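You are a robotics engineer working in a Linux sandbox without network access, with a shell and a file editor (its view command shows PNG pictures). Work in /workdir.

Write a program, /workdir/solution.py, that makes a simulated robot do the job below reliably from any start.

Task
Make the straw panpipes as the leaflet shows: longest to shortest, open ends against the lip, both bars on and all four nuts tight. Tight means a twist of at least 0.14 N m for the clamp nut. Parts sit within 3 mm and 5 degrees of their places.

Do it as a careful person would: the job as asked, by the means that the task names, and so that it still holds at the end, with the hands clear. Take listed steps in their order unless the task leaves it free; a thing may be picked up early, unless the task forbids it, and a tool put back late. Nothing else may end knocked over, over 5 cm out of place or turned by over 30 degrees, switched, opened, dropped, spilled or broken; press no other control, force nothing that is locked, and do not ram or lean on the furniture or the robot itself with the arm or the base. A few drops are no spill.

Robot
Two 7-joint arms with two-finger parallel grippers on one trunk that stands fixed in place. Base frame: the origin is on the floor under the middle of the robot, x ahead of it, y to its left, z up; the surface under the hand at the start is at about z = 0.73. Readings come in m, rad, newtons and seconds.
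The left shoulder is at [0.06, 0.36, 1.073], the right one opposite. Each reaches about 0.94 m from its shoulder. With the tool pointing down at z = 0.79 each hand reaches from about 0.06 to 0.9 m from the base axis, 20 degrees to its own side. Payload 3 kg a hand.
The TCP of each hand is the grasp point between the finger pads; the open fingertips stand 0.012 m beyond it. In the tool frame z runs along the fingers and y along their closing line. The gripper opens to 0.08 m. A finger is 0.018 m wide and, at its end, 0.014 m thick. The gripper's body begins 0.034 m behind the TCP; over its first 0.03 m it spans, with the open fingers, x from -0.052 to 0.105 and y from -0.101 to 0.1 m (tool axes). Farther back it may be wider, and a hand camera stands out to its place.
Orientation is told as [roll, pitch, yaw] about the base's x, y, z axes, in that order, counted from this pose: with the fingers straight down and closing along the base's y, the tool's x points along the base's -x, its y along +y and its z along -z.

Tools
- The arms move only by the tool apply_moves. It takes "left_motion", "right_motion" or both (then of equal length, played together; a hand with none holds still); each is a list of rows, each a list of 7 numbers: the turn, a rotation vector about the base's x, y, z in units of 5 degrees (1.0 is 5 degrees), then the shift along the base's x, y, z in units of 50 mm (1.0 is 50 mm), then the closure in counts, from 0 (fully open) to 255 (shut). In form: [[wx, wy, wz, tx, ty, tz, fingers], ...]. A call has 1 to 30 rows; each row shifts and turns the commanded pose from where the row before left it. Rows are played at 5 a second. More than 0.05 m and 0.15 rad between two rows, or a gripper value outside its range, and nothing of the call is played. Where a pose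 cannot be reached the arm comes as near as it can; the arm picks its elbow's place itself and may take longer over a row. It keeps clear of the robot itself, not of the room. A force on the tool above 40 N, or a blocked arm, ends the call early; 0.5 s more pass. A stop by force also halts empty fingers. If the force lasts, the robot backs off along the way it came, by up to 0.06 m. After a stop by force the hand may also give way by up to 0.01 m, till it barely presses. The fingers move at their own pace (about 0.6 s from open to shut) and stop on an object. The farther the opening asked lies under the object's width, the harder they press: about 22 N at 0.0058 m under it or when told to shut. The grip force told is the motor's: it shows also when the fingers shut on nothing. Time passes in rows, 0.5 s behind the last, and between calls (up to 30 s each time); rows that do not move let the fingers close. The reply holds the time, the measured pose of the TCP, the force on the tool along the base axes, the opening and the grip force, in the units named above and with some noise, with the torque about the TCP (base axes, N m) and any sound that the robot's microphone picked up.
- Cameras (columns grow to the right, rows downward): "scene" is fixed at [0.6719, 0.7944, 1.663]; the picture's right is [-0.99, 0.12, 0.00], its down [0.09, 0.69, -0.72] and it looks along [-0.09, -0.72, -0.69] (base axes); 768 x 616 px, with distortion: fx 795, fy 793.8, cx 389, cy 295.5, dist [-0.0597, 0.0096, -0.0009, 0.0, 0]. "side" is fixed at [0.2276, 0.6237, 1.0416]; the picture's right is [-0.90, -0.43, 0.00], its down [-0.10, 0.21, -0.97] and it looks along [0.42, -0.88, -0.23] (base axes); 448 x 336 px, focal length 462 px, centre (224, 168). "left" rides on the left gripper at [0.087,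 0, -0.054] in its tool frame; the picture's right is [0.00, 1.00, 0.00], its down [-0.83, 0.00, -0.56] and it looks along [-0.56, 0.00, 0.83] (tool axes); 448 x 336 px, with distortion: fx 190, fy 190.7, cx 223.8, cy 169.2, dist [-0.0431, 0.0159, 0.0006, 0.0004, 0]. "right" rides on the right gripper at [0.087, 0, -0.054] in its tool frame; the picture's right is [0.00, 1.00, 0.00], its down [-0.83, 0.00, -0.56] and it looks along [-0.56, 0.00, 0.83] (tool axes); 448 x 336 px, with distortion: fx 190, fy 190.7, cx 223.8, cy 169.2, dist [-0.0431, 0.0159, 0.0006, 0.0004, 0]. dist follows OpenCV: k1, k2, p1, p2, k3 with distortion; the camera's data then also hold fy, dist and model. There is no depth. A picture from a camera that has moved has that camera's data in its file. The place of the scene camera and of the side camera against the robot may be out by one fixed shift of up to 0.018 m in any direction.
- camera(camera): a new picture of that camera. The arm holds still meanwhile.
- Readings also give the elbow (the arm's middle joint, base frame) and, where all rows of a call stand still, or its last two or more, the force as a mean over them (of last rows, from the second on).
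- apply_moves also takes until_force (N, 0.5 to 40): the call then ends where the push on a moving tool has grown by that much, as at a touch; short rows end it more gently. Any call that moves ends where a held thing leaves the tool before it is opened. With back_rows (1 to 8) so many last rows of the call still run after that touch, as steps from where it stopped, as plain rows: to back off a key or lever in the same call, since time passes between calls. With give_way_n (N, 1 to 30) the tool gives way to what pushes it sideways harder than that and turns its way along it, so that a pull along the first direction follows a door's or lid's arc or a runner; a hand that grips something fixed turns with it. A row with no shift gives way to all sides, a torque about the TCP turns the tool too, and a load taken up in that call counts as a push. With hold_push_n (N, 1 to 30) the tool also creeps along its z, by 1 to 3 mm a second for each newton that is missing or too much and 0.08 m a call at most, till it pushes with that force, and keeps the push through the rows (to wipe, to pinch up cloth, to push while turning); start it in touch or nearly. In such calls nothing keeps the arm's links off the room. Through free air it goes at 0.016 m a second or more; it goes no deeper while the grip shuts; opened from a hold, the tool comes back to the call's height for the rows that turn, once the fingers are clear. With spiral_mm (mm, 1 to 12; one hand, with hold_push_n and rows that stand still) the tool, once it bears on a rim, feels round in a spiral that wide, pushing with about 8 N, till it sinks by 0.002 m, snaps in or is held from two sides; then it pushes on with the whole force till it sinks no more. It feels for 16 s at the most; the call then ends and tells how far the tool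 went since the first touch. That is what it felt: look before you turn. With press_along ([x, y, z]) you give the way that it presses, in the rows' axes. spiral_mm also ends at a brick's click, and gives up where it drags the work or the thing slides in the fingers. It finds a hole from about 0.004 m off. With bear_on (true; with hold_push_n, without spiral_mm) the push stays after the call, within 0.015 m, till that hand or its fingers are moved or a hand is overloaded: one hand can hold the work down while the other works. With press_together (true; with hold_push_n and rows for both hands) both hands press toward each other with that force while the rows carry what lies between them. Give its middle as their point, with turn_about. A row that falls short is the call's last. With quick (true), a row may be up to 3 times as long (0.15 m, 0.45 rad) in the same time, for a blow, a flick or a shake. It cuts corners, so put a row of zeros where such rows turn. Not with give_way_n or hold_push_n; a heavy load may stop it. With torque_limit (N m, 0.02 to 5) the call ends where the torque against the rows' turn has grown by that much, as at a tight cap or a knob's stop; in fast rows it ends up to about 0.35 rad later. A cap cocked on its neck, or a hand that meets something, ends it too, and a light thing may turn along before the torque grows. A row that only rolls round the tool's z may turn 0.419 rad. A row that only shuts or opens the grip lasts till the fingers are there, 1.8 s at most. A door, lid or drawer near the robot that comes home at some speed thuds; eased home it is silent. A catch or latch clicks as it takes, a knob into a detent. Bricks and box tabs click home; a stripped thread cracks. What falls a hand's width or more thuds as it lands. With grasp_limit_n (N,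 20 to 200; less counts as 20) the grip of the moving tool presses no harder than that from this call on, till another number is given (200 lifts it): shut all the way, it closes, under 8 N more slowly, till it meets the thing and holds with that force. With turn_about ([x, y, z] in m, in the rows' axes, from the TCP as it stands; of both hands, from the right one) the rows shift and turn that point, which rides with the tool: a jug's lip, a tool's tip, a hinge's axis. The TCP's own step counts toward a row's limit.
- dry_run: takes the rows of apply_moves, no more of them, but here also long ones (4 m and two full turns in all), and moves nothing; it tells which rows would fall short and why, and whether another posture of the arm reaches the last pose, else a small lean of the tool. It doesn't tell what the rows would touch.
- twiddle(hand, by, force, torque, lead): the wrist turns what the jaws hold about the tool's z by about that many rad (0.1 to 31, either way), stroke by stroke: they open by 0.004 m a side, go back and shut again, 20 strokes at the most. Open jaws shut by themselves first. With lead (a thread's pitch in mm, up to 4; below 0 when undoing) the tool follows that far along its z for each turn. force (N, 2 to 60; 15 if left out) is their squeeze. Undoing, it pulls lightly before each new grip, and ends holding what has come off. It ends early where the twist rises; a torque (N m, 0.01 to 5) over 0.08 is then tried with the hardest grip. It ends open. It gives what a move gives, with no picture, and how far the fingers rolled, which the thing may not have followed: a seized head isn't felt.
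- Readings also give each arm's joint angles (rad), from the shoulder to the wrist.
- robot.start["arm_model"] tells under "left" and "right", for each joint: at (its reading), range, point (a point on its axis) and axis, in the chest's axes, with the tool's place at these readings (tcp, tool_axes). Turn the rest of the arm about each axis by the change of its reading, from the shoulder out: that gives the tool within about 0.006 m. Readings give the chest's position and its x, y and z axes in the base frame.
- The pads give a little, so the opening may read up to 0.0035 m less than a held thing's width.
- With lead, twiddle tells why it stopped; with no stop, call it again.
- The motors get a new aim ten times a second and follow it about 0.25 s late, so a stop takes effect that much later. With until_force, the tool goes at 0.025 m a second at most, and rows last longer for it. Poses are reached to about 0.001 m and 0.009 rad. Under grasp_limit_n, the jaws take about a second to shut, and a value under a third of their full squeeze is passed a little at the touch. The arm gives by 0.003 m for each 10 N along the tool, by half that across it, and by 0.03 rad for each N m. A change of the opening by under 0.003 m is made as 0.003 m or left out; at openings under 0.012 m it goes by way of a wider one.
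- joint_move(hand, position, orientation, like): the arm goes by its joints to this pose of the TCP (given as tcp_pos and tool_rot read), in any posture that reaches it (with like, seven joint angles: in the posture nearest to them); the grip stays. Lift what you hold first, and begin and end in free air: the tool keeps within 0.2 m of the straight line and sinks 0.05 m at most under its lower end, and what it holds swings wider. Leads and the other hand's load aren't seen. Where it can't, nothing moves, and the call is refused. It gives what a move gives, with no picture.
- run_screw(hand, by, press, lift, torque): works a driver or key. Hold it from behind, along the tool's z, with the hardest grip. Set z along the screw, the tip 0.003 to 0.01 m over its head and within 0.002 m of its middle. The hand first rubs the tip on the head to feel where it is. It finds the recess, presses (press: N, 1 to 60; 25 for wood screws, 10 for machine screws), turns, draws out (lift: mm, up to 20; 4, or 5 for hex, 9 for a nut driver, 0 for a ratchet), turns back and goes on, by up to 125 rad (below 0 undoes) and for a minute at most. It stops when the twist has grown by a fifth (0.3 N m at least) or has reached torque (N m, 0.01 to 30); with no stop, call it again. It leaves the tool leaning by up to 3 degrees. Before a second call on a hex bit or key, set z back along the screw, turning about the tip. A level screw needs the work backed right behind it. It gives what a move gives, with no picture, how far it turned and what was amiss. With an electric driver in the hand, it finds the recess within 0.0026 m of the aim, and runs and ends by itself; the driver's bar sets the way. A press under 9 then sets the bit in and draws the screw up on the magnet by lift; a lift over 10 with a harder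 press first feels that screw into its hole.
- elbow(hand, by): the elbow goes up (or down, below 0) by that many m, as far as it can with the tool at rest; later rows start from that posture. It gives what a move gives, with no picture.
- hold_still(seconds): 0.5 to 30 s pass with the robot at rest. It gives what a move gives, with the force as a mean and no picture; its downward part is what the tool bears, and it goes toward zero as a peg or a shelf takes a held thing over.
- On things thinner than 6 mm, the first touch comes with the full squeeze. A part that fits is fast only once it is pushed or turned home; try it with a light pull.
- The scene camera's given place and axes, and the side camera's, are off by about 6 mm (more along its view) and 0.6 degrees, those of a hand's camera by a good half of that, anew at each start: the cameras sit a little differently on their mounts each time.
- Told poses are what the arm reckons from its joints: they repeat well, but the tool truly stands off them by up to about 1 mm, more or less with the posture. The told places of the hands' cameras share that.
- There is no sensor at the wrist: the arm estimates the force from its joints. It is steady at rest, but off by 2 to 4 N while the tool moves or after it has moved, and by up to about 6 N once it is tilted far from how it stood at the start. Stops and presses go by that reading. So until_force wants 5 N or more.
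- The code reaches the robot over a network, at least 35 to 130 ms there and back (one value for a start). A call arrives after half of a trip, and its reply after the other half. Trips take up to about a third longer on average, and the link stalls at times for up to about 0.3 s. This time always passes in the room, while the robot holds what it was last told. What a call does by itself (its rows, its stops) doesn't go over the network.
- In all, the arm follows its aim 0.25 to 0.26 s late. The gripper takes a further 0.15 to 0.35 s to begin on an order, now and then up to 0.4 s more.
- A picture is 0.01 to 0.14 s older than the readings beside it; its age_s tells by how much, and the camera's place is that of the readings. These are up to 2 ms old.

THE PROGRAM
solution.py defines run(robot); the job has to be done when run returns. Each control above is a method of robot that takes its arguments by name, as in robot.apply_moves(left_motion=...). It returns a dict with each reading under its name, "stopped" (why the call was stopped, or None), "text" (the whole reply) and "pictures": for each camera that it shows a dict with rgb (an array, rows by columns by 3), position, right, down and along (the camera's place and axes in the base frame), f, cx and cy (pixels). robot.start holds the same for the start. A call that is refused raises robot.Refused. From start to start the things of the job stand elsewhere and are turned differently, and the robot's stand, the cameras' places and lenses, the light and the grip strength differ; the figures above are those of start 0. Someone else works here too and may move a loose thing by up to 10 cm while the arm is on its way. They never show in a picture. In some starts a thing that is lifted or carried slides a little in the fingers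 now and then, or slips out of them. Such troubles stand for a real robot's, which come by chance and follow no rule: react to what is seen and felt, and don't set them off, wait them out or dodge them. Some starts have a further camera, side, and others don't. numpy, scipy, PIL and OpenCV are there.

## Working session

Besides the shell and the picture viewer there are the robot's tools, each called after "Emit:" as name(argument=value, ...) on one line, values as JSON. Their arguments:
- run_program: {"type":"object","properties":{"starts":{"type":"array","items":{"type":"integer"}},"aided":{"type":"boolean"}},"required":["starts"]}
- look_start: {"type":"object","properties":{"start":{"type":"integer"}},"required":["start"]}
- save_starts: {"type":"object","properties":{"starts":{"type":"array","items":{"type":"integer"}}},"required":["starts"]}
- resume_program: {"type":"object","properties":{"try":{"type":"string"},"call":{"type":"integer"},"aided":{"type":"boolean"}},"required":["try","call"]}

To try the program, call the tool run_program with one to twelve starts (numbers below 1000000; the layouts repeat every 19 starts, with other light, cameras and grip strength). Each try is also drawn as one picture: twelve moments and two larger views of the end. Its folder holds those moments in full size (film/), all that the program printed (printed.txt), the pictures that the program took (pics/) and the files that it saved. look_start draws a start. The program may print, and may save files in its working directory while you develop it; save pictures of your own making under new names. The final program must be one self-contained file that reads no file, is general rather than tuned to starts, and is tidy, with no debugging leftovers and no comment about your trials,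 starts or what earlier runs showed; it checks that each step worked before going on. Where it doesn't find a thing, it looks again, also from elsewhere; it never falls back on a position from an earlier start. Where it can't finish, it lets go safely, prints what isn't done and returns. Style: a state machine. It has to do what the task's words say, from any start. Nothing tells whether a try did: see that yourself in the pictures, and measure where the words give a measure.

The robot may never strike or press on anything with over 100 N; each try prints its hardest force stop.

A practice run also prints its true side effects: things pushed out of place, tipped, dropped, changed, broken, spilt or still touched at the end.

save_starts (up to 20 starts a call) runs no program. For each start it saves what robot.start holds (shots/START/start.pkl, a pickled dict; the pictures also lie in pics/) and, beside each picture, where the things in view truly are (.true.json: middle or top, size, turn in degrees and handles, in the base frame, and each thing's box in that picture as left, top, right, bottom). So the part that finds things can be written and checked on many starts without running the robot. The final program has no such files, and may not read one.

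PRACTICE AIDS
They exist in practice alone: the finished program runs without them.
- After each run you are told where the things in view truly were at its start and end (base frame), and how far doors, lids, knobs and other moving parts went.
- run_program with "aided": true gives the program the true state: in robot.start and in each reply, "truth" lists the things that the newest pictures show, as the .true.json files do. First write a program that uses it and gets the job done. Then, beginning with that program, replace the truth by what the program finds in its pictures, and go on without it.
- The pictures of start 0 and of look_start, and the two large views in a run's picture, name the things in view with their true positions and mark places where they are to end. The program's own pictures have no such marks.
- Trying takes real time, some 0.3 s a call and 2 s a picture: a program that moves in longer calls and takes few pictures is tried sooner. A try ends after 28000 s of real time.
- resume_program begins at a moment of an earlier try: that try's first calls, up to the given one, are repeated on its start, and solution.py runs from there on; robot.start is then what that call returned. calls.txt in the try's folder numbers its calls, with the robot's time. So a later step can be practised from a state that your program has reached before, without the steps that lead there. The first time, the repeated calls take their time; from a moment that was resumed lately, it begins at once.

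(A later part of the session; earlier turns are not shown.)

```bash
cd /workdir; cat src/d_arm.py; cat dev/hooks.py; cat dev/build.py; cat dev/off.py
```

```text
# ---------------------------------------------------------------------------------------------- an arm
# A pose of the hand is five numbers: the TCP, the pitch and the yaw. The yaw counts on past a half turn.

def raised(pose, height):
    return pose + np.r_[0, 0, height, 0, 0]


def carried(rod, before, after):
    """Where a straw or bar is once the hand that holds it has gone from one pose to another."""
    turn = tool_axes(*after[3:]) @ tool_axes(*before[3:]).T
    axis = turn @ direction(*rod[3:])
    return np.r_[after[:3] + turn @ (rod[:3] - before[:3]), bearing(axis), np.arcsin(axis[2])]


def pose_to_bring(rod, pose, goal):
    """The pose of the hand that brings a straw or bar, held as rod at pose, to a goal."""
    turned = pose + np.r_[0, 0, 0, rod[4] - goal[4], wrap(goal[3] - rod[3])]
    return turned + np.r_[goal[:3] - carried(rod, pose, turned)[:3], 0, 0]


class Arm:
    """One arm: what it was last told, what it last read, and its camera."""

    def __init__(self, robot, name):
        self.robot, self.name, self.reply = robot, name, robot.start
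        self.side = 1 if name == "left" else -1
        self.shoulder = np.add(robot.start["chest position"], robot.start["arm_model"][name]["point"][0])
        self.opening, self.pose = OPEN, np.zeros(5)
        self.correction, self.wood, self.calibrated = np.zeros(6), 0.6, False
        self._aim_where_it_is()

    def read(self, key):
        return np.array(self.reply[f"{self.name}_{key}"])

    @property
    def tcp(self):
        return self.read("tcp_pos")

    @property
    def holds_something(self):
        return self.opening == SHUT and self.read("grip_width") > 0.005

    def _aim_where_it_is(self):
        roll, pitch, yaw = self.read("tool_rot")
        self.axes = Rotation.from_euler("xyz", [roll, pitch, yaw]).as_matrix() @ TOOL_DOWN
        self.pose = np.r_[self.tcp, pitch, 0.0]
        self.pose[4] = self.middle_yaw(self.tcp) + wrap(yaw - self.middle_yaw(self.tcp))

    def heading(self, point):
        return bearing(point[:3] - self.shoulder)

    def middle_yaw(self, point):
        """The yaw that has the last joint in the middle of its range."""
        return self.heading(point) - self.side * 45 * DEG

    def wound(self, pose):
        """The same pose, with that count of its yaw which suits the last joint."""
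        return np.r_[pose[:4], self.middle_yaw(pose) + wrap(pose[4] - self.middle_yaw(pose))]

    def reaches(self, pose):
        fingers = tool_axes(*pose[3:])[:, 2]
        flange = pose[:3] - WRIST_BACK * fingers - self.shoulder
        wrist = flange - WRIST_ASIDE * unit(flange - fingers * (flange @ fingers))
        return np.linalg.norm(wrist) < ARM_LENGTH and abs(wrap(pose[4] - self.middle_yaw(pose))) < 150 * DEG

    def within_reach(self, pose):
        """The pose, drawn toward the shoulder as far as need be."""
        pose = self.wound(pose)
        for _ in range(60):
            if self.reaches(pose):
                break
            pose[:3] -= 0.01 * direction(self.heading(pose))
        return pose

    def follow(self, waypoints, step=0.045, settle=1, **options):
        """Goes through poses on straight lines. Tells whether it got through without a stop."""
        poses, start = [], self.pose
        for goal in waypoints:
            change = goal - start
            only_rolls = not change[:4].any() and start[3] == 0
            count = max(np.linalg.norm(change[:3]) / step, np.linalg.norm(change[3:]) / (0.4 if only_rolls else 0.135))
            poses += list(start + np.outer(np.linspace(0, 1, int(np.ceil(count)) + 1)[1:], change))
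            start = goal
        poses += [start] * (settle if poses else 1)
        closure = 255 * (1 - self.opening / OPEN)
        for first in range(0, len(poses), 30):
            rows = []
            for pose in poses[first:first + 30]:
                axes = tool_axes(*pose[3:])
                turn = Rotation.from_matrix(axes @ self.axes.T).as_rotvec()
                rows.append(np.r_[turn / (5 * DEG), (pose[:3] - self.pose[:3]) / 0.05, closure].round(6).tolist())
                self.pose, self.axes = pose.copy(), axes
            self.reply = self.robot.apply_moves(**{f"{self.name}_motion": rows}, **options)
            if self.reply["stopped"]:
                self._aim_where_it_is()
                return False
        return True

    def push(self, *waypoints, **options):
        """A move in touch with something: the hand need not get to the end, but must not be stopped."""
        if not self.follow(waypoints, **options):
            raise Hitch(f"the {self.name} hand was stopped: {self.reply['stopped']}")

    def go(self, *waypoints, **options):
        """A move through free air. What the hand lands off its goal is made up for in the next move."""
        for _ in range(3):
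            self.push(*waypoints, **options)
            miss = self.tcp - self.pose[:3]
            if np.linalg.norm(miss) < 0.004:
                self.pose[:3] += 0.7 * miss
                return
            self._aim_where_it_is()
            waypoints = waypoints[-1:]
        raise Hitch(f"the {self.name} hand does not get to {np.round(waypoints[-1][:3], 3)}")

    def turn(self, angle):
        """Turns the hand about the vertical through its TCP."""
        self.push(self.pose + [0, 0, 0, 0, angle], settle=0)

    def grip(self, opening, **options):
        self.opening = opening
        self.push(**options)

    def twist(self):
        """The torque about the vertical on the resting hand."""
        self.reply = self.robot.hold_still(seconds=0.5)
        return self.read("torque")[2]

    def look(self):
        picture = self.robot.camera(camera=self.name)["pictures"][self.name]
        return View(picture, self.tcp, float(self.read("grip_width")), self.correction, self.wood)

    def pose_to_see(self, target, distance, pitch, yaw):
        axes = tool_axes(pitch, yaw)
        return self.wound(np.r_[target - axes @ (distance * CAMERA_AXES[:, 2] + CAMERA_PLACE), pitch, yaw])


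# ======== DEV HOOKS (not part of the final program) ========
import pickle, time, traceback, os
np.set_printoptions(precision=4, suppress=True, linewidth=200)
DEV = dict(calls=0, views=[], truth=None, snaps={}, t=0)
class _Robot:
    def __init__(s, r): s.r = r; s.start = r.start; s.Refused = r.Refused
    def __getattr__(s, k):
        f = getattr(s.r, k)
        def call(**a):
            o = f(**a); DEV['calls'] += 1
            if 't' in o: DEV['t'] = o['t']
            if o.get('truth'): DEV['truth'] = o['truth']
            if o.get('stopped'): print('   STOP', DEV['calls'], o['stopped'])
            for l in o['text'].split('\n'):
                if 'sound' in l or 'heard' in l: print('   SOUND', DEV['calls'], l[:150])
            return o
        return call
_look = Arm.look
def look(s):
    pic = s.robot.camera(camera=s.name)["pictures"][s.name]
    a = (dict(pic), s.tcp, float(s.read("grip_width")), s.correction.copy(), s.wood)
    v = View(*a); v.n = DEV['calls']
    b = dict(pic); b.pop('rgb'); DEV['views'].append((DEV['calls'], s.name, b, *a[1:], DEV['job'].frame if DEV['job'].frame is None else DEV['job'].frame.copy(), DEV['state'], DEV['job'].part, DEV['truth'], s.reply.get(s.name + '_torque'), s.reply.get(s.name + '_contact_force')))
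    return v
Arm.look = look
def _fmt(o):
    if isinstance(o, np.ndarray): return str(np.round(o * 1000, 1).tolist())
    if isinstance(o, (tuple, list)): return '(' + ' '.join(_fmt(x) for x in o) + ')'
    if isinstance(o, (float, np.floating)): return '%.1f' % (o * 1000)
    return str(o)
def _logged(name):
    f = globals()[name]
    def g(*a, **k):
        o = f(*a, **k); print('    ', DEV['calls'], name, _fmt(o)[:150]); return o
    globals()[name] = g
for _n in LOG: _logged(_n)
def _state(name):
    f = getattr(Job, name)
    def g(s):
        DEV['state'] = name
        d = {k: v for k, v in s.__dict__.items() if k not in ('arms', 'arm', 'overviews')}
        DEV['snaps'][DEV['calls']] = pickle.dumps((name, d, [{k: v for k, v in a.__dict__.items() if k not in ('robot', 'reply')} for a in s.arms], s.arm and s.arm.name))
        print('[%d t=%.0f] %s %s %s' % (DEV['calls'], DEV['t'], name, s.part, s.arm and s.arm.name), _fmt(s.frame) if name in ('fetch_straw', 'fetch_bar', 'fetch_nut', 'finish', 'square_frame') else '')
        if name in STOP_AT and (STOP_AT[name] is None or STOP_AT[name] == s.part): return None
        return f(s)
    g.__name__ = name; setattr(Job, name, g)
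for _n in 'find_frame inspect recover draw_frame_in square_frame finish fetch_straw set_straw_aside lay_straw seat_straw fetch_bar set_bar_aside lay_bar fetch_nut set_nut_aside start_nut check_nut run_nut_down tighten_nut'.split():
    if hasattr(Job, _n): _state(_n)
def run(robot):
    r = _Robot(robot)
    try:
        if RESUME:
            name, d, arms, cur = pickle.loads(pickle.load(open(RESUME[0], 'rb'))[RESUME[1]])
            DEV['calls'] = RESUME[1]
            st = dict(pickle.load(open('/workdir/shots/0/start.pkl', 'rb'))); st.update(r.hold_still(seconds=0.5)); r.start = st
            j = Job(r); j.__dict__.update(d)
            for a, x in zip(j.arms, arms):
                a.__dict__.update(x)
                if a.name == cur: j.arm = a
            j.find_frame = getattr(j, name)
        else: j = Job(r)
        DEV['job'] = j
        j.run()
    except Exception: traceback.print_exc(); print(traceback.format_exc())
    finally:
        pickle.dump(DEV['views'], open('views.pkl', 'wb')); pickle.dump(DEV['snaps'], open('snaps.pkl', 'wb'))
        print('calls', DEV['calls'], 't', DEV['t'])
"""build.py final | build.py [stop=state[:part]] [resume=RUN:CALL] [log=a,b]"""
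import sys,glob
src=''.join(open(f).read() for f in sorted(glob.glob('/workdir/src/*.py')))
if sys.argv[1:]!=['final']:
    o=dict(a.split('=') for a in sys.argv[1:]); stop={}
    for s in filter(None,o.get('stop','').split(',')):
        n,_,p=s.partition(':'); stop[n]=None if not p else (int(p) if p.isdigit() else p)
    res=None
    if 'resume' in o:
        r,c=o['resume'].split(':'); res=(glob.glob(f'/workdir/runs/{r}*')[0]+'/snaps.pkl',int(c))
    log=o.get('log','calibrate,measure_straw,measure_held_straw,measure_bar,measure_held_bar,measure_nut').split(',')
    src+=f'\n\nSTOP_AT={stop!r}\nRESUME={res!r}\nLOG={[l for l in log if l]!r}\n'+open('/workdir/dev/hooks.py').read()
compile(src,'solution.py','exec'); open('/workdir/solution.py','w').write(src); print(len(src.split('\n')),'lines')
import pickle,glob,numpy as np,cv2,sys,time
for f in sorted(glob.glob('/workdir/src/[a-c]_*.py')): exec(open(f).read())
np.set_printoptions(precision=4,suppress=True,linewidth=170)
C1=np.load('/workdir/dev/c1.npy')
def load(run,name,corr=C1[:6]):
    P=pickle.load(open(glob.glob(f'/workdir/runs/{run}*/{name}')[0],'rb'))
    if isinstance(P,tuple): P=P[0]
    return [View(p,st[h+'_tcp_pos'],st[h+'_grip_width'],corr,0.65) for h,p,st in P]
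def gam(m,g=0.7): return (255*(np.clip(m,0,255)/255.)**g).astype(np.uint8)
def save(m,n='/tmp/m.png'): cv2.imwrite(n,np.ascontiguousarray(m[...,::-1]) if m.ndim==3 else m)
def tile(ims,n):
    ims=list(ims)
    while len(ims)%n: ims.append(ims[0]*0)
    return np.vstack([np.hstack(ims[i:i+n]) for i in range(0,len(ims),n)])
PAL={'red':(255,0,0),'orange':(255,140,0),'yellow':(255,255,0),'green':(0,255,0),'blue':(0,120,255),'purple':(170,0,255),'pink':(255,150,200)}
def likes(v):
    m=np.zeros_like(v.rgb)
    for c in COLOURS: m+=v.likeness(c)[...,None]*PAL[c]
    m[v.free<0.5]=gam(v.rgb)[v.free<0.5]*0.7+30
    return np.clip(m,0,255).astype(np.uint8)
def startview(n,h):
    s=pickle.load(open(f'/workdir/shots/{n}/start.pkl','rb'))
    return View(s['pictures'][h],s[h+'_tcp_pos'],0.08,np.zeros(6),0.6)
```

```bash
cd /workdir; sed -n 1,360p src/e_job.py
```

```text
# ---------------------------------------------------------------------------------------------- the job

Grasp = namedtuple("Grasp", "arm pose direct")  # direct: the same hand can take the part on to its place


class Job:
    """The state machine. Each state does one step and returns the next state, or None at the end."""

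    TRIES = 8
    DRAW_IN = 0.045     # the frame is drawn so far from the leaflet, to make room for the hand
    STRAW_GRIP = 0.039  # from the open end
    BAR_GRIP = 0.068    # from the first hole, which thus stays in the camera's view

    def __init__(self, robot):
        self.arms = [Arm(robot, "right"), Arm(robot, "left")]
        self.arm = None                 # the arm at work; the other one is parked
        self.frame = self.first_place = self.home = None
        self.overviews = []
        self.tries = Counter()
        self.part = self.held = self.gap = None
        self.straws_laid, self.bars_on, self.bar_astray = 0, [], False
        self.turned = [None] * 4        # how far each stud's nut has been run down
        self.tight = [False] * 4

    def run(self):
        state = self.find_frame
        try:
            while state:
                try:
                    state = state()
                except Hitch as hitch:
                    print(f"{state.__name__}: {hitch}")
                    self.count(state.__name__ + " failed", self.part)
                    state = self.recover
        except GiveUp as reason:
            print(f"Giving up: {reason}.")
            for step in (self.recover, self.park):
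                try:
                    step()
                except Hitch as hitch:
                    print(hitch)
        self.report()

    def count(self, *what):
        """Counts a try at something, and returns how many went before it."""
        self.tries[what] += 1
        if self.tries[what] > self.TRIES:
            raise GiveUp(f"too many tries ({', '.join(map(str, what))})")
        return self.tries[what] - 1

    def report(self):
        missing = [f"{11 - self.straws_laid} straws"] if self.straws_laid < 11 else []
        missing += [f"the {name} bar" for name in BARS if name not in self.bars_on]
        missing += [f"the {name} nut" for name, tight in zip(STUD_NAMES, self.tight) if not tight]
        print("Not done: " + ", ".join(missing) + "." if missing else "The panpipes are finished.")

    # ------------------------------------------------------------------------------------------ moving about

    def room(self, pose):
        """How far the hand at a pose is from the leaflet, which leans back behind the frame's first place."""
        corners = local(self.first_place, pose[:3] + HAND_CORNERS @ tool_axes(*pose[3:]).T)
        before = LEAFLET_X + (corners[:, 2] + PLATE) * np.tan(LEAFLET_LEAN) - corners[:, 0]
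        return np.maximum(before, np.abs(corners[:, 1]) - LEAFLET_HALF_WIDTH).min()

    def can(self, arm, pose):
        return arm.reaches(pose) and self.room(pose) > 0.008

    def travel(self, goal, opening=None):
        """Up, across and down to a pose; the hand turns only where the leaflet is out of its sweep."""
        arm, goal = self.arm, self.arm.wound(goal)
        arm.opening = arm.opening if opening is None else opening
        ends = [raised(pose, max(TRAVEL_Z - pose[2], 0)) for pose in (arm.pose, goal)]
        way = list(ends)
        if self.first_place is not None and min(map(self.room, np.linspace(*ends, 20))) < 0.008:
            for pose in ends:
                back = max(local(self.first_place, pose[:3])[0] - LEAFLET_X + 0.085, 0)
                way.insert(-1, pose - np.r_[back * direction(self.first_place[3]), 0, 0])
        arm.go(*way, goal)

    def park(self):
        if self.arm:
            self.travel(np.array([0.42, 0.52 * self.arm.side, TABLE_Z + 0.25, 0, 0]), OPEN)

    def use(self, arm):
        """Makes an arm the one at work, with the other one out of its way and its camera calibrated."""
        if arm is not self.arm:
            self.park()
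            self.arm = arm
        if not arm.calibrated and self.frame is not None:
            self.calibrate_camera()

    def by_preference(self):
        return sorted(self.arms, key=lambda arm: arm is not self.arm)

    def bare_table(self, along=0.0):
        """A place on the table before the rest of the bars, within reach of both hands."""
        return place(self.home, [-0.2 + along, 0.08, -PLATE])

    def pick(self, pose, opening, width, squeeze):
        """Grips a part from just over it and lifts it. Returns the pose in which it was gripped."""
        arm = self.arm
        arm.opening = opening
        arm.go(raised(pose, 0.022))
        if not arm.follow([pose], step=0.004, until_force=9) and arm.tcp[2] > pose[2] + 0.005:
            raise Hitch("something is in the way of the fingers")
        gripped = np.r_[arm.tcp, pose[3:]]
        arm.grip(SHUT, grasp_limit_n=squeeze)
        if not width - 0.0035 < arm.read("grip_width") < width + 0.0015:
            found = arm.read("grip_width")
            arm.grip(opening)
            raise Hitch(f"the fingers closed to {1000 * found:.0f} mm")
        arm.go(raised(gripped, 0.03), step=0.015, settle=0)
        return gripped

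    def put_down(self, pose, opening):
        """Lowers what the hand holds till it is at a pose or touches, and lets go of it."""
        arm, pose = self.arm, self.arm.wound(pose)
        self.travel(raised(pose, 0.02))
        arm.follow([pose], step=0.004, until_force=7)
        arm.grip(opening)
        arm.go(raised(arm.pose, 0.05), settle=0)
        self.overviews = []

    # ------------------------------------------------------------------------------------------ looking

    def view_of(self, target, distance):
        """A view of a place by the arm that gets closest to it."""
        def stand(arm):
            poses = [arm.pose_to_see(target, distance, pitch * DEG, arm.heading(target) / 2) for pitch in (20, 10, 0)]
            return next((pose for pose in poses if arm.reaches(pose)), poses[-1])

        self.use(next((arm for arm in self.by_preference() if arm.reaches(stand(arm))),
                      min(self.arms, key=lambda arm: np.linalg.norm(target - arm.shoulder))))
        self.travel(self.arm.within_reach(stand(self.arm)), OPEN)
        return self.arm.look()

    def search(self, spot, places):
        """Yields what spot(view) finds: in the overviews at hand, and then in new ones of the given places."""
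        for view in reversed(self.overviews):
            yield from spot(view)
        self.overviews = self.overviews[-1:] if self.straws_laid < 11 else []
        for x, y in places + [(0.05, 0.0), (-0.17, -0.18), (-0.17, 0.18), (0.1, -0.48), (0.1, 0.48), (0.2, 0.0)]:
            self.overviews.append(self.view_of(place(self.first_place, [x, y, 0]), 0.32))
            yield from spot(self.overviews[-1])

    def off_the_print(self, points):
        """Which points lie neither on the leaflet, nor on the labels, nor on the straws that are laid."""
        first, here = local(self.first_place, points), local(self.frame, points)
        leaflet = (first[..., 0] > LEAFLET_X) & (np.abs(first[..., 1]) < LEAFLET_HALF_WIDTH + 0.2 * first[..., 0] - 0.04)
        taken = leaflet | ((np.abs(here[..., 0]) < 0.014) & (np.abs(here[..., 1]) < 0.135))
        for y, length in zip(SLOT_Y[:self.straws_laid], STRAW_LENGTHS):
            taken |= (np.abs(here[..., 1] - y) < 0.011) & (here[..., 0] > 0) & (here[..., 0] < LIP_X + length + 0.005)
        return ~taken

    def track_frame(self, view):
        """Takes the frame's pose from the labels in a view, if they are where they should be."""
        found = locate_frame(view, self.frame)
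        if found:
            self.frame = found[0]
        return found is not None

    def look_at_frame(self):
        """Takes a view of the whole frame and finds it there, searching farther off if it has moved."""
        arm = self.arm
        for back, height in ((0, 0), (0.06, 0.1)):
            self.travel(arm.within_reach(np.r_[place(self.frame, [0.11 - back, 0, 0.145 + height]), 10 * DEG,
                                               self.frame[3]]), None if arm.holds_something else OPEN)
            view = arm.look()
            for reach, turn in ((0.025, 8 * DEG), (0.15, 30 * DEG)):
                pose, count = match_labels(view, self.frame, reach, turn)
                found = locate_frame(view, pose, loose=True) if count > 3.5 else None
                if found:
                    self.frame = found[0]
                    if height == 0:
                        return view
                    break
        raise Hitch("the frame is not where it was")

    def calibrate_camera(self):
        """Finds how the working arm's camera sits on its mount, from the letters as seen from several sides."""
        arm, sightings, woods = self.arm, [], []
        for y, distance, pitch, yaw in ((0, 0.23, 20, 0), (0.05, 0.16, 0, -45), (0.05, 0.16, 0, 45), (0.05, 0.16, 0, 90),
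                                        (0.05, 0.16, 10, 135), (-0.05, 0.2, 0, -90), (0.05, 0.15, 0, 0)):
            target = place(self.frame, [0.01, arm.side * y, 0])
            pose = arm.within_reach(arm.pose_to_see(target, distance, pitch * DEG, self.frame[3] - arm.side * yaw * DEG))
            if not self.can(arm, pose):
                continue
            self.travel(pose, OPEN)
            view = arm.look()
            found = locate_frame(view, self.frame, 0.02)
            if found:
                sightings.append((view, *found[1:]))
                corners = place(self.frame, grid(span(0.004, 0.001), [-0.148, -0.143, 0.143, 0.148]))
                woods += list(view.at(view.hsv, corners[view.sees(corners)])[:, 1]) if view.sees(corners).any() else []
        if len(sightings) < 3:
            raise Hitch(f"the {arm.name} camera sees too few letters")
        correction, frame, scatter = calibrate(sightings, self.frame)
        if scatter > 0.8:
            raise Hitch(f"the views of the {arm.name} camera do not agree")
        arm.correction, arm.calibrated, self.frame = correction, True, frame
        arm.wood = float(np.clip(np.median(woods), 0.5, 0.68)) if woods else arm.wood

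    # ------------------------------------------------------------------------------------------ states: the frame

    def find_frame(self):
        for arm in self.arms[::-1]:
            self.use(arm)
        for x, y in ((0.65, -0.2), (0.65, 0.15), (0.5, -0.45), (0.45, 0.0)):
            guess = np.array([x, y, TABLE_Z + PLATE, 0.0])
            pose, count = match_labels(self.view_of(guess[:3], 0.33), guess, 0.25, 40 * DEG)
            if count > 5:
                self.frame = self.first_place = pose
                self.use(min(self.arms, key=lambda arm: np.linalg.norm(pose[:3] - arm.shoulder)))
                self.first_place = self.frame.copy()
                self.home = np.r_[place(self.frame, [-self.DRAW_IN, 0, 0]), self.frame[3]]
                return self.inspect
        raise GiveUp("the frame is nowhere to be seen")

    def inspect(self):
        """Looks at the frame and chooses the first step that is not done."""
        self.use(min(self.arms, key=lambda arm: np.linalg.norm(self.frame[:3] - arm.shoulder)))
        view = self.look_at_frame()
        if not self.bars_on and not self.bar_astray:
            for number in range(11):
                self.straws_laid, self.part = number, number
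                self.gap = gap_to_lip(view, self.frame, number)
                if self.gap is None:
                    too_far = number == 0 and local(self.home, self.frame[:3])[0] > 0.008
                    return self.draw_frame_in if too_far and self.tries["draw in",] < 3 else self.fetch_straw
                if abs(self.gap) > 0.0012 + 0.0003 * self.tries["seat", number]:
                    return self.seat_straw
            self.straws_laid = 11
        for name in BARS:
            if name not in self.bars_on:
                self.part = name
                if not bar_is_on(view, self.frame, name):
                    return self.fetch_bar
                self.bars_on.append(name)
                self.bar_astray = False
        middle = STUDS.mean(0)
        drift = np.linalg.norm((place(self.frame, middle) - place(self.home, middle))[:2])
        if (drift > 0.008 or abs(wrap(self.frame[3] - self.home[3])) > 2.5 * DEG) and self.tries["square",] < self.TRIES:
            return self.square_frame
        for stud in range(4):
            self.part = stud
            if self.turned[stud] is None:
                return self.fetch_nut
            if not self.tight[stud]:
                return self.run_nut_down
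        return self.finish

    def recover(self):
        """After a hitch: puts what the hand still holds on the bare table and gets the hand clear."""
        arm = self.arm
        if arm.holds_something and self.held is not None:
            self.put_down(np.r_[self.bare_table() + 0.017 * UP, 0, self.home[3] + 70 * DEG], 0.035)
        elif arm.opening == SHUT:
            arm.grip(float(arm.read("grip_width")) + 0.006)
        self.held, self.overviews = None, []
        arm.follow([raised(arm.pose, max(TRAVEL_Z - arm.pose[2], 0))])
        return self.find_frame if self.home is None else self.inspect

    def draw_frame_in(self):
        """Hooks the open fingers behind the front rail and draws the frame away from the leaflet."""
        self.count("draw in")
        arm = self.arm
        hook = arm.wound(np.r_[place(self.frame, [0.05, 0.012, 0.0145]), 0, self.frame[3]])
        way = np.r_[(local(self.home, self.frame[:3])[0] + 0.0035) * direction(self.frame[3]), 0, 0]
        self.travel(raised(hook, 0.035), OPEN)
        arm.go(hook, step=0.005, until_force=9)
        arm.push(hook - way, step=0.004, until_force=15)
        arm.go(hook - 0.92 * way, raised(hook - 0.92 * way, 0.04), step=0.02, settle=0)
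        self.frame[:3] -= 0.92 * way[:3]
        return self.inspect

    def square_frame(self):
        """Takes the frame by its front bar and slides it back to its working place."""
        self.count("square")
        arm, handle = self.arm, np.r_[STUDS[list(BARS["white"])].mean(0) + (BAR_Z + 0.005) * UP]
        here, there = (arm.wound(np.r_[place(pose, handle), 0, pose[3] + 90 * DEG]) for pose in (self.frame, self.home))
        self.travel(raised(here, 0.03), 0.026)
        arm.go(here, step=0.005, until_force=9)
        arm.grip(SHUT, grasp_limit_n=200)
        arm.push(*np.linspace(here, np.r_[there[:2], here[2], there[3:]], 9)[1:], step=0.005, until_force=15)
        arm.grip(0.026)
        arm.go(raised(arm.pose, 0.04), settle=0)
        self.frame = np.r_[self.home[:2], self.frame[2], self.home[3]]
        return self.inspect

    def finish(self):
        self.park()
        return None

    # ------------------------------------------------------------------------------------------ states: straws

    def straw_release(self, number):
        """Where a straw is let go: just over its notches and a little short of the lip."""
        return seat_of_straw(self.frame, number) + np.r_[0.004 * direction(self.frame[3]) + 0.0115 * UP, 0, 0]

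    def plan_straw(self, straw, number, grip):
        """The hand and pose to take a straw with; it leans no more than its reach calls for."""
        plans = []
        for lean in np.array([0, -5, -10, -15]) * DEG:
            pitch = np.clip(lean - straw[4], -15 * DEG, 25 * DEG)
            pose = np.r_[point_on(straw, grip) + (tip_drop(pitch + straw[4]) - 0.004) * UP, pitch, straw[3]]
            release = pose_to_bring(straw, pose, self.straw_release(number))
            for arm in self.by_preference():
                if self.can(arm, pose):
                    plans.append(Grasp(arm, arm.wound(pose), self.can(arm, release) and abs(release[3]) < 17 * DEG))
        return max(plans, key=lambda plan: plan.direct, default=None)

    def fetch_straw(self):
        number = self.part
        grip = min(self.STRAW_GRIP + 0.014 * (self.count("straw", number) // 2), STRAW_LENGTHS[number] - 0.02)

        def spot(view):
            rough = spot_straw(view, number, self.off_the_print)
            return [] if rough is None else [rough]

        for rough in self.search(spot, [(0.02, -0.3), (0.02, 0.31)]):
            straw, plan = self.close_look_at_straw(rough, number, grip)
            if plan:
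                break
        else:
            raise Hitch(f"the {NOTES[number]} straw is nowhere within reach")
        self.use(plan.arm)
        self.travel(raised(plan.pose, 0.022), 0.026)
        self.pick(plan.pose, 0.026, 2 * STRAW_RADIUS, 20)
        self.held = (straw, plan.pose)
        return self.lay_straw if plan.direct else self.set_straw_aside

    def close_look_at_straw(self, rough, number, grip):
        """Measures a straw from beside and from over it; gives its pose and how to take it."""
        plan = self.plan_straw(rough, number, grip)
        if plan is None:
            return None, None
        self.use(plan.arm)
        aside = direction(rough[3] + np.pi / 2)
        aside *= 0.075 * np.sign((self.arm.shoulder - rough[:3]) @ aside)
        self.travel(self.arm.within_reach(plan.pose + np.r_[aside + 0.16 * UP, 0, 0]), OPEN)
        beside = self.arm.look()
        rough = spot_straw(beside, number, self.off_the_print)
        plan = None if rough is None else self.plan_straw(rough, number, grip)
        if plan is None:
            return None, None
        self.use(plan.arm)
        self.travel(raised(plan.pose, 0.066), 0.05)
        straw = measure_straw([beside, self.arm.look()], rough, number)
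        return straw, None if straw is None else self.plan_straw(straw, number, grip)

    def set_straw_aside(self):
        """Lays the straw level on the bare table, where either hand can take it afresh."""
        goal = np.r_[self.bare_table(-0.085) + (STRAW_RADIUS + 0.001) * UP, self.home[3] - 55 * DEG, 0.0]
        pose = pose_to_bring(*self.held, goal)
        pose[3] = np.clip(pose[3], -15 * DEG, 25 * DEG)
        pose[2] = max(pose[2], TABLE_Z + 0.002 + tip_drop(pose[3]))
        self.put_down(pose, 0.02)
        self.held = None
```

```bash
cd /workdir; sed -n 360,720p src/e_job.py
```

```text
        self.held = None
        return self.fetch_straw

    def lay_straw(self):
        arm, number = self.arm, self.part
        hover = raised(pose_to_bring(*self.held, self.straw_release(number)), 0.035)
        self.travel(hover)
        view = arm.look()
        if not self.track_frame(view):
            self.look_at_frame()
            self.count("lay", number)
            return self.lay_straw
        now = np.r_[arm.tcp, arm.pose[3:]]
        expected = carried(*self.held, now)
        straw = measure_held_straw(view, expected, number) if arm.holds_something else None
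        if straw is None:
            raise Hitch("the straw is not in the fingers as it was")
        straw[3] = expected[3]
        straw[4] = straw[4] if abs(straw[4]) > 2 * DEG else 0.0
        release = pose_to_bring(straw, now, self.straw_release(number))
        release[2] = max(release[2], self.frame[2] + STRAW_Z + STRAW_RADIUS + 0.0015 + tip_drop(release[3]))
        self.held = (straw, now)
        if abs(release[3]) > 19 * DEG or not self.can(arm, release):
            return self.set_straw_aside
        arm.go(raised(release, 0.012), settle=0)
        arm.go(release, step=0.004, until_force=9)
        arm.grip(0.017)
        self.held, self.gap = None, 0.004
        return self.seat_straw

    def seat_straw(self):
        """Presses the shut fingertips on the straw and strokes it up to the lip, or back off the lip's top."""
        number = self.part
        deeper = 0.0005 * min(self.count("seat", number), 3)
        top = place(self.frame, [LIP_X + 0.043, SLOT_Y[number], STRAW_Z + STRAW_RADIUS])
        touches = [(arm, np.r_[top + tip_drop(pitch) * UP, pitch, self.frame[3]])
                   for pitch in np.array([0, -5, -10, -15]) * DEG for arm in self.arms if arm is self.arm]
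        arm, touch = next((pair for pair in touches if pair[0].reaches(pair[1])), touches[-1])
        way = np.r_[(self.gap + np.copysign(0.002, self.gap)) * direction(self.frame[3]), 0, 0]
        if np.linalg.norm(arm.tcp - touch[:3]) > 0.02:
            self.travel(raised(touch, 0.02), SHUT)
        arm.go(raised(touch, 0.006), step=0.01, settle=0)
        arm.grip(SHUT)
        pressed = raised(touch, -0.0023 - deeper)
        arm.push(pressed, pressed, pressed - way, step=0.002)
        arm.go(raised(touch - way, 0.02), step=0.012, settle=0)
        return self.inspect

    # ------------------------------------------------------------------------------------------ states: bars

    def plan_bar(self, bar):
        pose = np.r_[point_on(bar, self.BAR_GRIP) + 0.004 * UP, np.clip(-bar[4], -12 * DEG, 12 * DEG), bar[3]]
        release = pose_to_bring(bar, pose, seat_of_bar(self.frame, self.part))
        plans = [Grasp(arm, arm.wound(pose), self.can(arm, release)) for arm in self.by_preference()
                 if self.can(arm, pose)]
        return max(plans, key=lambda plan: plan.direct, default=None)

    def fetch_bar(self):
        name = self.part
        self.count("bar", name)
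        self.overviews = []

        def spot(view):
            rough = spot_bar(view, name, lambda points: local(self.first_place, points)[..., 0] < LEAFLET_X)
            if rough is None:
                return []
            return [rough, np.r_[point_on(rough, hole_distance(name)), rough[3] - np.pi, 0.0]]

        for rough in self.search(spot, [(-0.1, 0.0)]):
            plan = self.plan_bar(rough)
            if plan is None:
                continue
            self.use(plan.arm)
            views = []
            for back in (0.07, 0.02):
                self.travel(raised(plan.pose, 0.065) - np.r_[back * direction(rough[3]), 0, 0], 0.05)
                views.append(self.arm.look())
            bar = measure_bar(views, rough)
            plan = None if bar is None else self.plan_bar(bar)
            if plan:
                break
        else:
            raise Hitch(f"the {name} bar is nowhere within reach")
        self.use(plan.arm)
        self.travel(raised(plan.pose, 0.022), 0.029)
        self.pick(plan.pose, 0.029, BAR_WIDTH, 200)
        self.held, self.bar_astray = (bar, plan.pose), True
        on_frame = local(self.frame, point_on(bar, np.array([0.0, hole_distance(name)])))[:, 0].max() > 0.01
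        return self.lay_bar if plan.direct and (self.bars_on or not on_frame) else self.set_bar_aside

    def set_bar_aside(self):
        """Lays the bar on the bare table, so that the straws can be checked before it is taken afresh."""
        yaw = self.home[3] + 90 * DEG
        goal = np.r_[self.bare_table() - 0.2 * direction(yaw) + (BAR_HEIGHT + 0.001) * UP, yaw, 0.0]
        pose = pose_to_bring(*self.held, goal)
        pose[3] = np.clip(pose[3], -15 * DEG, 25 * DEG)
        pose[2] = max(pose[2], TABLE_Z + 0.002 + tip_drop(pose[3]))
        self.put_down(pose, 0.026)
        self.held, self.bar_astray = None, False
        return self.inspect

    def check_held_bar(self):
        """Takes the bar's place in the fingers, and the frame's, from a new view. Returns the bar's pose."""
        arm = self.arm
        view, now = arm.look(), np.r_[arm.tcp, arm.pose[3:]]
        bar = measure_held_bar(view, carried(*self.held, now)) if arm.holds_something else None
        if bar is None:
            raise Hitch("the bar is not in the fingers as it was")
        self.held = (bar, now)
        if not self.track_frame(view):
            raise Hitch("the frame is not where it was")
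        return bar

    def lay_bar(self):
        """Brings the holes over the studs and lowers the bar; lets go only once it is seen to be down on both."""
        arm, name = self.arm, self.part
        over = STUD_Z - BAR_Z + BAR_HEIGHT + 0.005
        self.travel(raised(pose_to_bring(*self.held, seat_of_bar(self.frame, name)), over + 0.003))
        for swing in np.array([0, 0.4, -0.4, 0.8, -0.8]) * DEG:
            self.check_held_bar()
            seat = seat_of_bar(self.frame, name)
            release = raised(pose_to_bring(*self.held, seat + [0, 0, 0, swing, 0]), 0.001)
            if abs(release[3]) > 15 * DEG:
                return self.set_bar_aside
            release[2] = max(release[2], seat[2] - BAR_HEIGHT + 0.0015 + tip_drop(release[3]))
            arm.go(raised(release, over))
            arm.follow([release], step=0.003, until_force=7)
            bar = self.check_held_bar()
            if (point_on(bar, np.array([0.0, hole_distance(name)]))[:, 2] < seat[2] + 0.012).all():
                arm.grip(0.025)
                arm.go(raised(arm.pose, 0.045), step=0.02, settle=0)
                self.held = None
                return self.inspect
            arm.go(raised(release, over + 0.003), step=0.015)
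        return self.set_bar_aside

    # ------------------------------------------------------------------------------------------ states: nuts

    def nut_grip(self, middle, pitch, yaw):
        """The pose that has a nut between the pads, with the fingertips just over what it lies on."""
        depth = (tip_drop(pitch) + 0.002 - NUT_HEIGHT / 2) / np.cos(pitch)
        return np.r_[middle - depth * tool_axes(pitch, yaw)[:, 2], pitch, yaw]

    def nut_on_stud(self, stud):
        return place(self.frame, STUDS[stud] + (NUT_Z - NUT_HEIGHT / 2) * UP)

    def upright_grip(self, arm, middle, pitch):
        """A grip on a nut from the side of the arm's shoulder, or None."""
        poses = [self.nut_grip(middle, pitch, arm.heading(middle) + swing * DEG) for swing in (0, 15, -15, 30, -30)]
        return next((pose for pose in poses if self.can(arm, pose)), None)

    def plan_nut(self, nut, stud):
        """The hand and pose to take a nut with. One on its rim is gripped across its round, to be tipped."""
        plans = []
        if nut_tilt(nut) > 55 * DEG:
            for lean in np.array([0, 5, 10, 15, 20, 25, 30, 35]) * DEG:
                for quarter in range(4):
                    yaw = bearing(nut_axis(nut)) + quarter * np.pi / 2
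                    for arm in self.by_preference():
                        pitch = lean if np.cos(yaw - arm.heading(nut)) < 0 else -lean
                        pose = self.nut_grip(nut[:3], pitch, yaw)
                        if pitch > -17 * DEG and self.can(arm, pose):
                            plans.append((quarter % 2, Grasp(arm, arm.wound(pose), False)))
            return min(plans, key=lambda plan: plan[0], default=(None, None))[1]
        for pitch in np.array([0, -5, -10, -15, -20]) * DEG:
            for arm in self.by_preference():
                pose = self.upright_grip(arm, nut[:3], pitch)
                if pose is not None:
                    onward = self.upright_grip(arm, self.nut_on_stud(stud), pitch) is not None
                    plans.append(Grasp(arm, pose, onward and nut_tilt(nut) < 4 * DEG and pitch > -17 * DEG))
        return max(plans, key=lambda plan: plan.direct, default=None)

    def free_for_nuts(self, points):
        allowed = self.off_the_print(points) & (np.abs(local(self.first_place, points)[..., 1]) < 0.52)
        for stud, turned in enumerate(self.turned):
            if turned is not None:
                allowed &= np.linalg.norm((points - self.nut_on_stud(stud))[..., :2], axis=-1) > 0.04
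        return allowed

    def fetch_nut(self):
        stud = self.part
        self.count("nut", stud)
        side = np.sign(STUDS[stud, 1])

        def spot(view):
            return sorted(spot_nuts(view, self.free_for_nuts), key=lambda point: point[0])

        aside, self.overviews = self.bare_table(), []
        candidates = [aside + NUT_HEIGHT / 2 * UP] if self.tries.pop(("nut aside",), 0) else []
        for rough in chain(candidates, self.search(spot, [(0.14, 0.29 * side), (0.14, -0.29 * side)])):
            nut = self.close_look_at_nut(rough)
            plan = None if nut is None else self.plan_nut(nut, stud)
            if plan:
                break
        else:
            raise Hitch("no loose nut is within reach")
        if self.has_caught(nut, stud):
            self.turned[stud] = 0.0
            return self.inspect
        self.use(plan.arm)
        pose = raised(plan.pose, 0.002 if 4 * DEG < nut_tilt(nut) < 55 * DEG else 0)
        self.travel(raised(pose, 0.022), 0.034)
        across_faces = abs(nut_axis(nut) @ tool_axes(*pose[3:])[:, 1]) > 0.7
        gripped = self.pick(pose, 0.034, NUT_HEIGHT if across_faces else 0.022, 200)
        offset = (nut[:3] - gripped[:3]) @ tool_axes(*pose[3:]) * [1, 0, 1]
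        self.held = (offset, nut_tilt(nut) > 55 * DEG and not across_faces)
        return self.start_nut if plan.direct else self.set_nut_aside

    def close_look_at_nut(self, rough):
        views = []
        self.use(next((arm for arm in self.by_preference() if np.linalg.norm((rough - arm.shoulder)[:2]) < 0.8),
                      min(self.arms, key=lambda arm: np.linalg.norm(rough - arm.shoulder))))
        arm = self.arm
        for swing in (35, -35):
            poses = [arm.pose_to_see(rough, distance, pitch * DEG, arm.heading(rough) + swing * DEG)
                     for distance, pitch in ((0.14, 0), (0.17, -10), (0.21, -10), (0.26, -10))]
            self.travel(next((pose for pose in poses if self.can(arm, pose)), arm.within_reach(poses[-1])), OPEN)
            views.append(arm.look())
        return measure_nut(views, rough)

    def has_caught(self, nut, stud):
        off = nut[:3] - self.nut_on_stud(stud)
        return np.linalg.norm(off[:2]) < 0.003 and off[2] < 0.002 and nut_tilt(nut) < 5 * DEG

    def set_nut_aside(self):
        """Sets the nut on the bare table; one that stood on its rim is tipped so far that it falls on its face."""
        arm, (offset, tip_over) = self.arm, self.held
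        pitch, height = arm.pose[3], NUT_HEIGHT / 2 + 0.002
        if tip_over:
            pitch, height = (pitch + 50 * DEG if pitch < 5 * DEG else pitch - 50 * DEG), 0.0145
        turn = tool_axes(pitch, self.home[3])
        pose = np.r_[self.bare_table() + height * UP - turn @ offset, pitch, self.home[3]]
        lowest = min((HAND_CORNERS @ turn.T)[:, 2].min() - 0.003, -tip_drop(pitch) - 0.0015)
        pose[2] = max(pose[2], TABLE_Z - lowest)
        self.put_down(pose, 0.034)
        self.held = None
        self.tries["nut aside",] = 1
        return self.fetch_nut

    def start_nut(self):
        """Sets the nut over its stud, feeling round for the hole if it stays on top."""
        arm, stud, offset = self.arm, self.part, self.held[0]
        pitch = arm.pose[3]
        view = self.look_at_frame()
        expected = np.r_[view.tcp + view.tool @ offset, (arm.pose[3] - pitch) * direction(arm.pose[4] + np.pi / 2)[:2]]
        nut, share = fit_outline([view], nut_outline, expected, [0.001, 0.001, 0.001, 0.05, 0.05])
        if not arm.holds_something:
            raise Hitch("the nut is not in the fingers")
        pose = self.upright_grip(arm, self.nut_on_stud(stud), pitch)
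        if pose is None or share < 0.5 or np.linalg.norm((nut - expected) * [1, 1, 1, 0.015, 0.015]) > 0.0018:
            arm.go(np.r_[arm.pose[:3], pitch, arm.pose[4]])
            return self.set_nut_aside
        axes = tool_axes(*pose[3:])
        pose[:3] = self.nut_on_stud(stud) - axes @ offset - 0.0007 * UP
        self.travel(raised(pose, 0.02))
        for hop in ((0, 0), (1, 0), (-1, 0), (0, 1), (0, -1), (1, 1), (-1, 1), (1, -1), (-1, -1), (2, 0), (-2, 0)):
            down = pose + np.r_[spin(pose[4]) @ [*hop, 0] * 0.0016, 0, 0]
            arm.go(raised(arm.pose, max(down[2] + 0.009 - arm.pose[2], 0)), raised(down, 0.009), step=0.006)
            arm.push(down, step=0.002)
            if arm.tcp[2] < down[2] + 0.0025:
                break
        else:
            arm.go(raised(pose, 0.03))
            return self.set_nut_aside
        self.held = None
        arm.grip(0.03)
        return self.check_nut

    def see_nut_on_stud(self, stud):
        """Measures the nut between the open fingers from two sides."""
        arm, views = self.arm, []
        for swing in (-35, 35):
            arm.go(np.r_[arm.pose[:4], arm.heading(arm.pose) + swing * DEG])
            views.append(arm.look())
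        guess = np.r_[self.nut_on_stud(stud) - THREAD_PITCH * (self.turned[stud] or 0) / (2 * np.pi) * UP, 0, 0]
        nut, share = fit_outline(views, nut_outline, guess, [0.002, 0.002, 0.002, 0.1, 0.1], (6, 3, 1.5))
        return nut if share > 0.5 else None

    def check_nut(self):
        nut = self.see_nut_on_stud(self.part)
        if nut is None or not self.has_caught(nut, self.part):
            raise Hitch("the nut has not caught the thread")
        self.turned[self.part] = 0.0
        return self.run_nut_down

    def go_round_nut(self, stud):
        """Brings the open fingers round a nut on its stud. Returns the first and the last yaw of a stroke."""
        middle = self.nut_on_stud(stud)
        middle[2] = self.frame[2] + BAR_Z + 0.005
        for pitch in np.array([0, 0, -8, -12, -16]) * DEG:
            for arm in self.by_preference():
                centre = np.r_[middle + tip_drop(pitch) * UP, pitch, 0.0]
                for mean, half in ((arm.middle_yaw(middle), 2.5), (arm.heading(middle), 0.75)):
                    if all(self.can(arm, centre + [0, 0, 0, 0, yaw]) for yaw in mean + span(half, half / 8)):
                        if arm is not self.arm or np.linalg.norm(arm.tcp - centre[:3]) > 0.01:
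                            self.use(arm)
                            self.look_at_frame()
                            centre[:2] = self.nut_on_stud(stud)[:2]
                            self.travel(raised(centre, 0.03) + [0, 0, 0, 0, arm.heading(middle)], 0.03)
                        arm.go(np.r_[centre[:4], arm.pose[4]], step=0.005, until_force=9)
                        nut = self.see_nut_on_stud(stud)
                        if nut is None:
                            raise Hitch("the nut is not on its stud")
                        centre[:2] = nut[:2]
                        return centre, mean + half, mean - half
        raise GiveUp(f"the {STUD_NAMES[stud]} stud is out of reach")

    def run_nut_down(self):
        """Turns the nut in long strokes till it is just short of the bar."""
        stud = self.part
        self.count("run down", stud)
        centre, first, last = self.go_round_nut(stud)
        arm = self.arm
        arm.opening = 0.028
        arm.go(np.r_[centre[:4], arm.pose[4]])
        while self.turned[stud] < THREAD_TURN - 1.5:
            stroke = min(first - last, THREAD_TURN - 1.4 - self.turned[stud])
            arm.turn(first - arm.pose[4])
            arm.grip(SHUT, grasp_limit_n=200)
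            if not 0.018 < arm.read("grip_width") < 0.0235:
                raise Hitch("the nut is not between the fingers")
            self.turned[stud] += stroke
            arm.turn(-stroke)
            arm.grip(0.028)
        return self.tighten_nut

    def tighten_nut(self):
        """Twists the nut in small steps, bearing down on it, till the whole frame turns along with it."""
        arm, stud = self.arm, self.part
        heading, rest = arm.heading(arm.pose), arm.pose.copy()
        for _ in range(10):
            arm.go(np.r_[rest[:4], heading + 0.75])
            arm.grip(SHUT, grasp_limit_n=200)
            arm.push(raised(arm.pose, -0.0025), step=0.002)
            before, turned = frame_yaw(arm.look(), self.frame), 0.0
            while turned < 1.5 * DEG and arm.pose[4] > heading - 0.7:
                arm.turn(-0.07)
                turned = before - frame_yaw(arm.look(), self.frame)
            twist = arm.twist()
            arm.grip(0.028)
            twist -= arm.twist()
            if turned >= 1.5 * DEG or twist > 1.5 * TIGHT:
                self.tight[stud] = True
                stud_place = place(self.frame, STUDS[stud])
                self.frame = np.r_[stud_place - spin(self.frame[3] - turned) @ STUDS[stud], self.frame[3] - turned]
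                print(f"The {STUD_NAMES[stud]} nut is tight; {twist:.2f} N m stayed on the hand.")
                return self.inspect
        raise Hitch("the nut does not come tight")


def run(robot):
    Job(robot).run()
```

```bash
cd /workdir; ls runs; cat runs/018_start0/printed.txt | cut -c1-200 | head -120; ls runs/018_start0 runs/018_start0/pics | head -80; cat dev/tt.py dev/mont.py dev/pr.sh
```

```text
002_start0
003_start0
004_start0
005_start0
006_start0
007_start0
009_start0
010_start0
011_start0
012_start0
013_start0
014_start0
015_start0
016_start0
017_start0
018_start0
[0 t=0] find_frame None None 
     15 calibrate ([-2.1, 2.3, -1.1, -0.3, -2.9, -6.3] [632.3, -220.3, 736.0, 2.8] 112.7)
[15 t=22] inspect None right 
     17 gap_to_lip None
[17 t=24] draw_frame_in 0 right 
[21 t=33] inspect 0 right 
     23 gap_to_lip None
[23 t=34] fetch_straw 0 right [587.9, -220.6, 736.0, 2.0]
     25 spot_straw [542.2, -480.6, 746.0, 15.1, 0.0]
     27 spot_straw [542.4, -481.6, 746.0, 13.4, 0.0]
     29 measure_straw [541.7, -480.7, 749.4, 15.9, -1.4]
[34 t=48] lay_straw 0 right 
     36 measure_held_straw [605.8, -100.1, 795.5, -1.3, -7.7]
[39 t=54] seat_straw 0 right 
[43 t=60] inspect 0 right 
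     45 gap_to_lip None
[45 t=62] fetch_straw 0 right [587.6, -220.1, 736.0, 3.2]
     45 spot_straw [542.2, -480.6, 746.0, 15.1, 0.0]
     47 spot_straw None
     49 spot_straw None
     51 spot_straw [584.3, -101.3, 746.0, 5.9, 0.0]
     53 spot_straw [581.6, -100.2, 746.0, 6.5, 0.0]
     55 measure_straw [578.9, -100.0, 745.8, 3.5, 11.6]
   STOP 56 stopped in row 3 (right hand): the force on the tool passed its limit at 109 N (the readings are from after the stop); the commanded pose is now the measured one
fetch_straw: the right hand was stopped: stopped in row 3 (right hand): the force on the tool passed its limit at 109 N (the readings are from after the stop); the commanded pose is now the measured o
[56 t=76] recover 0 right 
[57 t=77] inspect 0 right 
     59 gap_to_lip None
[59 t=78] fetch_straw 0 right [587.5, -219.8, 736.0, 3.3]
     61 spot_straw None
     63 spot_straw [580.1, -101.1, 746.0, 6.3, 0.0]
     65 spot_straw [582.7, -99.7, 746.0, 7.4, 0.0]
     67 measure_straw [575.0, -100.3, 747.6, 6.4, 7.2]
   STOP 68 stopped in row 4 (right hand): the force on the tool passed its limit at 147 N (the readings are from after the stop); the commanded pose is now the measured one
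fetch_straw: the right hand was stopped: stopped in row 4 (right hand): the force on the tool passed its limit at 147 N (the readings are from after the stop); the commanded pose is now the measured o
[68 t=91] recover 0 right 
[69 t=92] inspect 0 right 
     71 gap_to_lip None
[71 t=94] fetch_straw 0 right [587.7, -219.8, 736.0, 4.7]
     73 spot_straw None
     75 spot_straw [581.5, -101.1, 746.0, 9.2, 0.0]
     77 spot_straw [578.6, -100.1, 746.0, 8.0, 0.0]
     79 measure_straw [575.3, -99.9, 746.3, 5.4, 7.5]
   STOP 80 stopped in row 4 (right hand): the force on the tool passed its limit at 141 N (the readings are from after the stop); the commanded pose is now the measured one
fetch_straw: the right hand was stopped: stopped in row 4 (right hand): the force on the tool passed its limit at 141 N (the readings are from after the stop); the commanded pose is now the measured o
[80 t=107] recover 0 right 
[81 t=108] inspect 0 right 
     83 gap_to_lip None
[83 t=109] fetch_straw 0 right [587.4, -219.2, 736.0, 3.1]
     85 spot_straw None
     87 spot_straw [582.5, -100.6, 746.0, 6.4, 0.0]
     89 spot_straw [580.4, -99.1, 746.0, 4.5, 0.0]
     91 measure_straw [577.4, -99.3, 746.0, 4.1, 8.3]
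[96 t=128] lay_straw 0 right 
     98 measure_held_straw [631.8, -99.4, 797.2, -4.2, 17.3]
[101 t=133] seat_straw 0 right 
[105 t=138] inspect 0 right 
     107 gap_to_lip None
[107 t=140] fetch_straw 0 right [587.8, -219.8, 736.0, 4.0]
     107 spot_straw [582.5, -100.6, 746.0, 6.4, 0.0]
     109 spot_straw [581.5, -99.7, 746.0, 6.1, 0.0]
     111 measure_straw [576.6, -99.6, 746.1, 3.6, 7.8]
[116 t=150] lay_straw 0 right 
     118 measure_held_straw [632.6, -99.3, 795.5, -5.9, 2.3]
[121 t=156] seat_straw 0 right 
[125 t=161] inspect 0 right 
     127 gap_to_lip None
[127 t=163] fetch_straw 0 right [587.7, -220.0, 736.0, 4.4]
     127 spot_straw [582.5, -100.6, 746.0, 6.4, 0.0]
     129 spot_straw [584.7, -99.5, 746.0, 7.0, 0.0]
     131 measure_straw [578.9, -99.9, 747.4, 5.9, 4.2]
[136 t=173] lay_straw 0 right 
[140 t=176] lay_straw 0 right 
[144 t=180] lay_straw 0 right 
[148 t=184] lay_straw 0 right 
[152 t=188] lay_straw 0 right 
[156 t=191] lay_straw 0 right 
[160 t=195] lay_straw 0 right 
[164 t=199] lay_straw 0 right 
[168 t=203] lay_straw 0 right 
Giving up: too many tries (lay, 0).
[172 t=206] recover 0 right 
Not done: 11 straws, the white bar, the black bar, the rear left nut, the front left nut, the rear right nut, the front right nut.
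calls 178 t 217.4
runs/018_start0:
calls.txt
film
film.png
pics
printed.txt
snaps.pkl
solution.py
views.pkl

runs/018_start0/pics:
000_left.json
000_left.png
000_right.json
000_right.png
000_scene.json
000_scene.png
000_side.json
000_side.png
003_right.json
003_right.png
006_right.json
006_right.png
008_right.json
008_right.png
011_right.json
011_right.png
013_right.json
013_right.png
016_right.json
016_right.png
018_right.json
018_right.png
021_right.json
021_right.png
028_right.json
028_right.png
031_right.json
031_right.png
033_right.json
033_right.png
035_right.json
035_right.png
044_right.json
044_right.png
055_right.json
055_right.png
058_right.json
058_right.png
060_right.json
060_right.png
063_right.json
063_right.png
065_right.json
065_right.png
067_right.json
067_right.png
072_right.json
072_right.png
075_right.json
075_right.png
077_right.json
077_right.png
080_right.json
080_right.png
082_right.json
082_right.png
087_right.json
087_right.png
089_right.json
089_right.png
092_right.json
092_right.png
094_right.json
094_right.png
096_right.json
096_right.png
101_right.json
101_right.png
103_right.json
import json,glob,sys
def things(n):
    T={}
    for f in glob.glob(f'/workdir/shots/{n}/pics/*.true.json'):
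        for t in json.load(open(f))['things']:
            T[(t['name'],tuple(t['centre']))]=t
    return list(T.values())
if __name__=='__main__':
  for l in range(19):
    for n in (l,l+19):
        T=things(n); f=[t for t in T if 'frame' in t['name']][0]
        print(n,f['centre'][:2],f['yaw'],[(t['centre'],t['tilt']) for t in T if 'nut' in t['name']])
import sys,cv2,glob,numpy as np
d=sys.argv[1]; a=int(sys.argv[2]); b=int(sys.argv[3]); n=int(sys.argv[4]) if len(sys.argv)>4 else 4; f=float(sys.argv[5]) if len(sys.argv)>5 else 1
F=[x for x in sorted(glob.glob(f'/workdir/runs/{d}*/pics/*.png')) if '000_' not in x][a:b]
ims=[]
for x in F:
    m=cv2.resize(cv2.imread(x),(int(448*f),int(336*f)),interpolation=cv2.INTER_CUBIC); m=(255*(m/255.)**0.7).astype(np.uint8)
    cv2.putText(m,x.split('/')[-1][:-4],(5,m.shape[0]-5),0,0.5,(0,255,255),1); ims.append(m)
while len(ims)%n: ims.append(ims[0]*0)
cv2.imwrite('/tmp/m.png',np.vstack([np.hstack(ims[i:i+n]) for i in range(0,len(ims),n)]))
grep -v "^left_\|^chest\|elbow\|joint ang" /workdir/runs/$1*/printed.txt | cut -c1-${2:-220}
```

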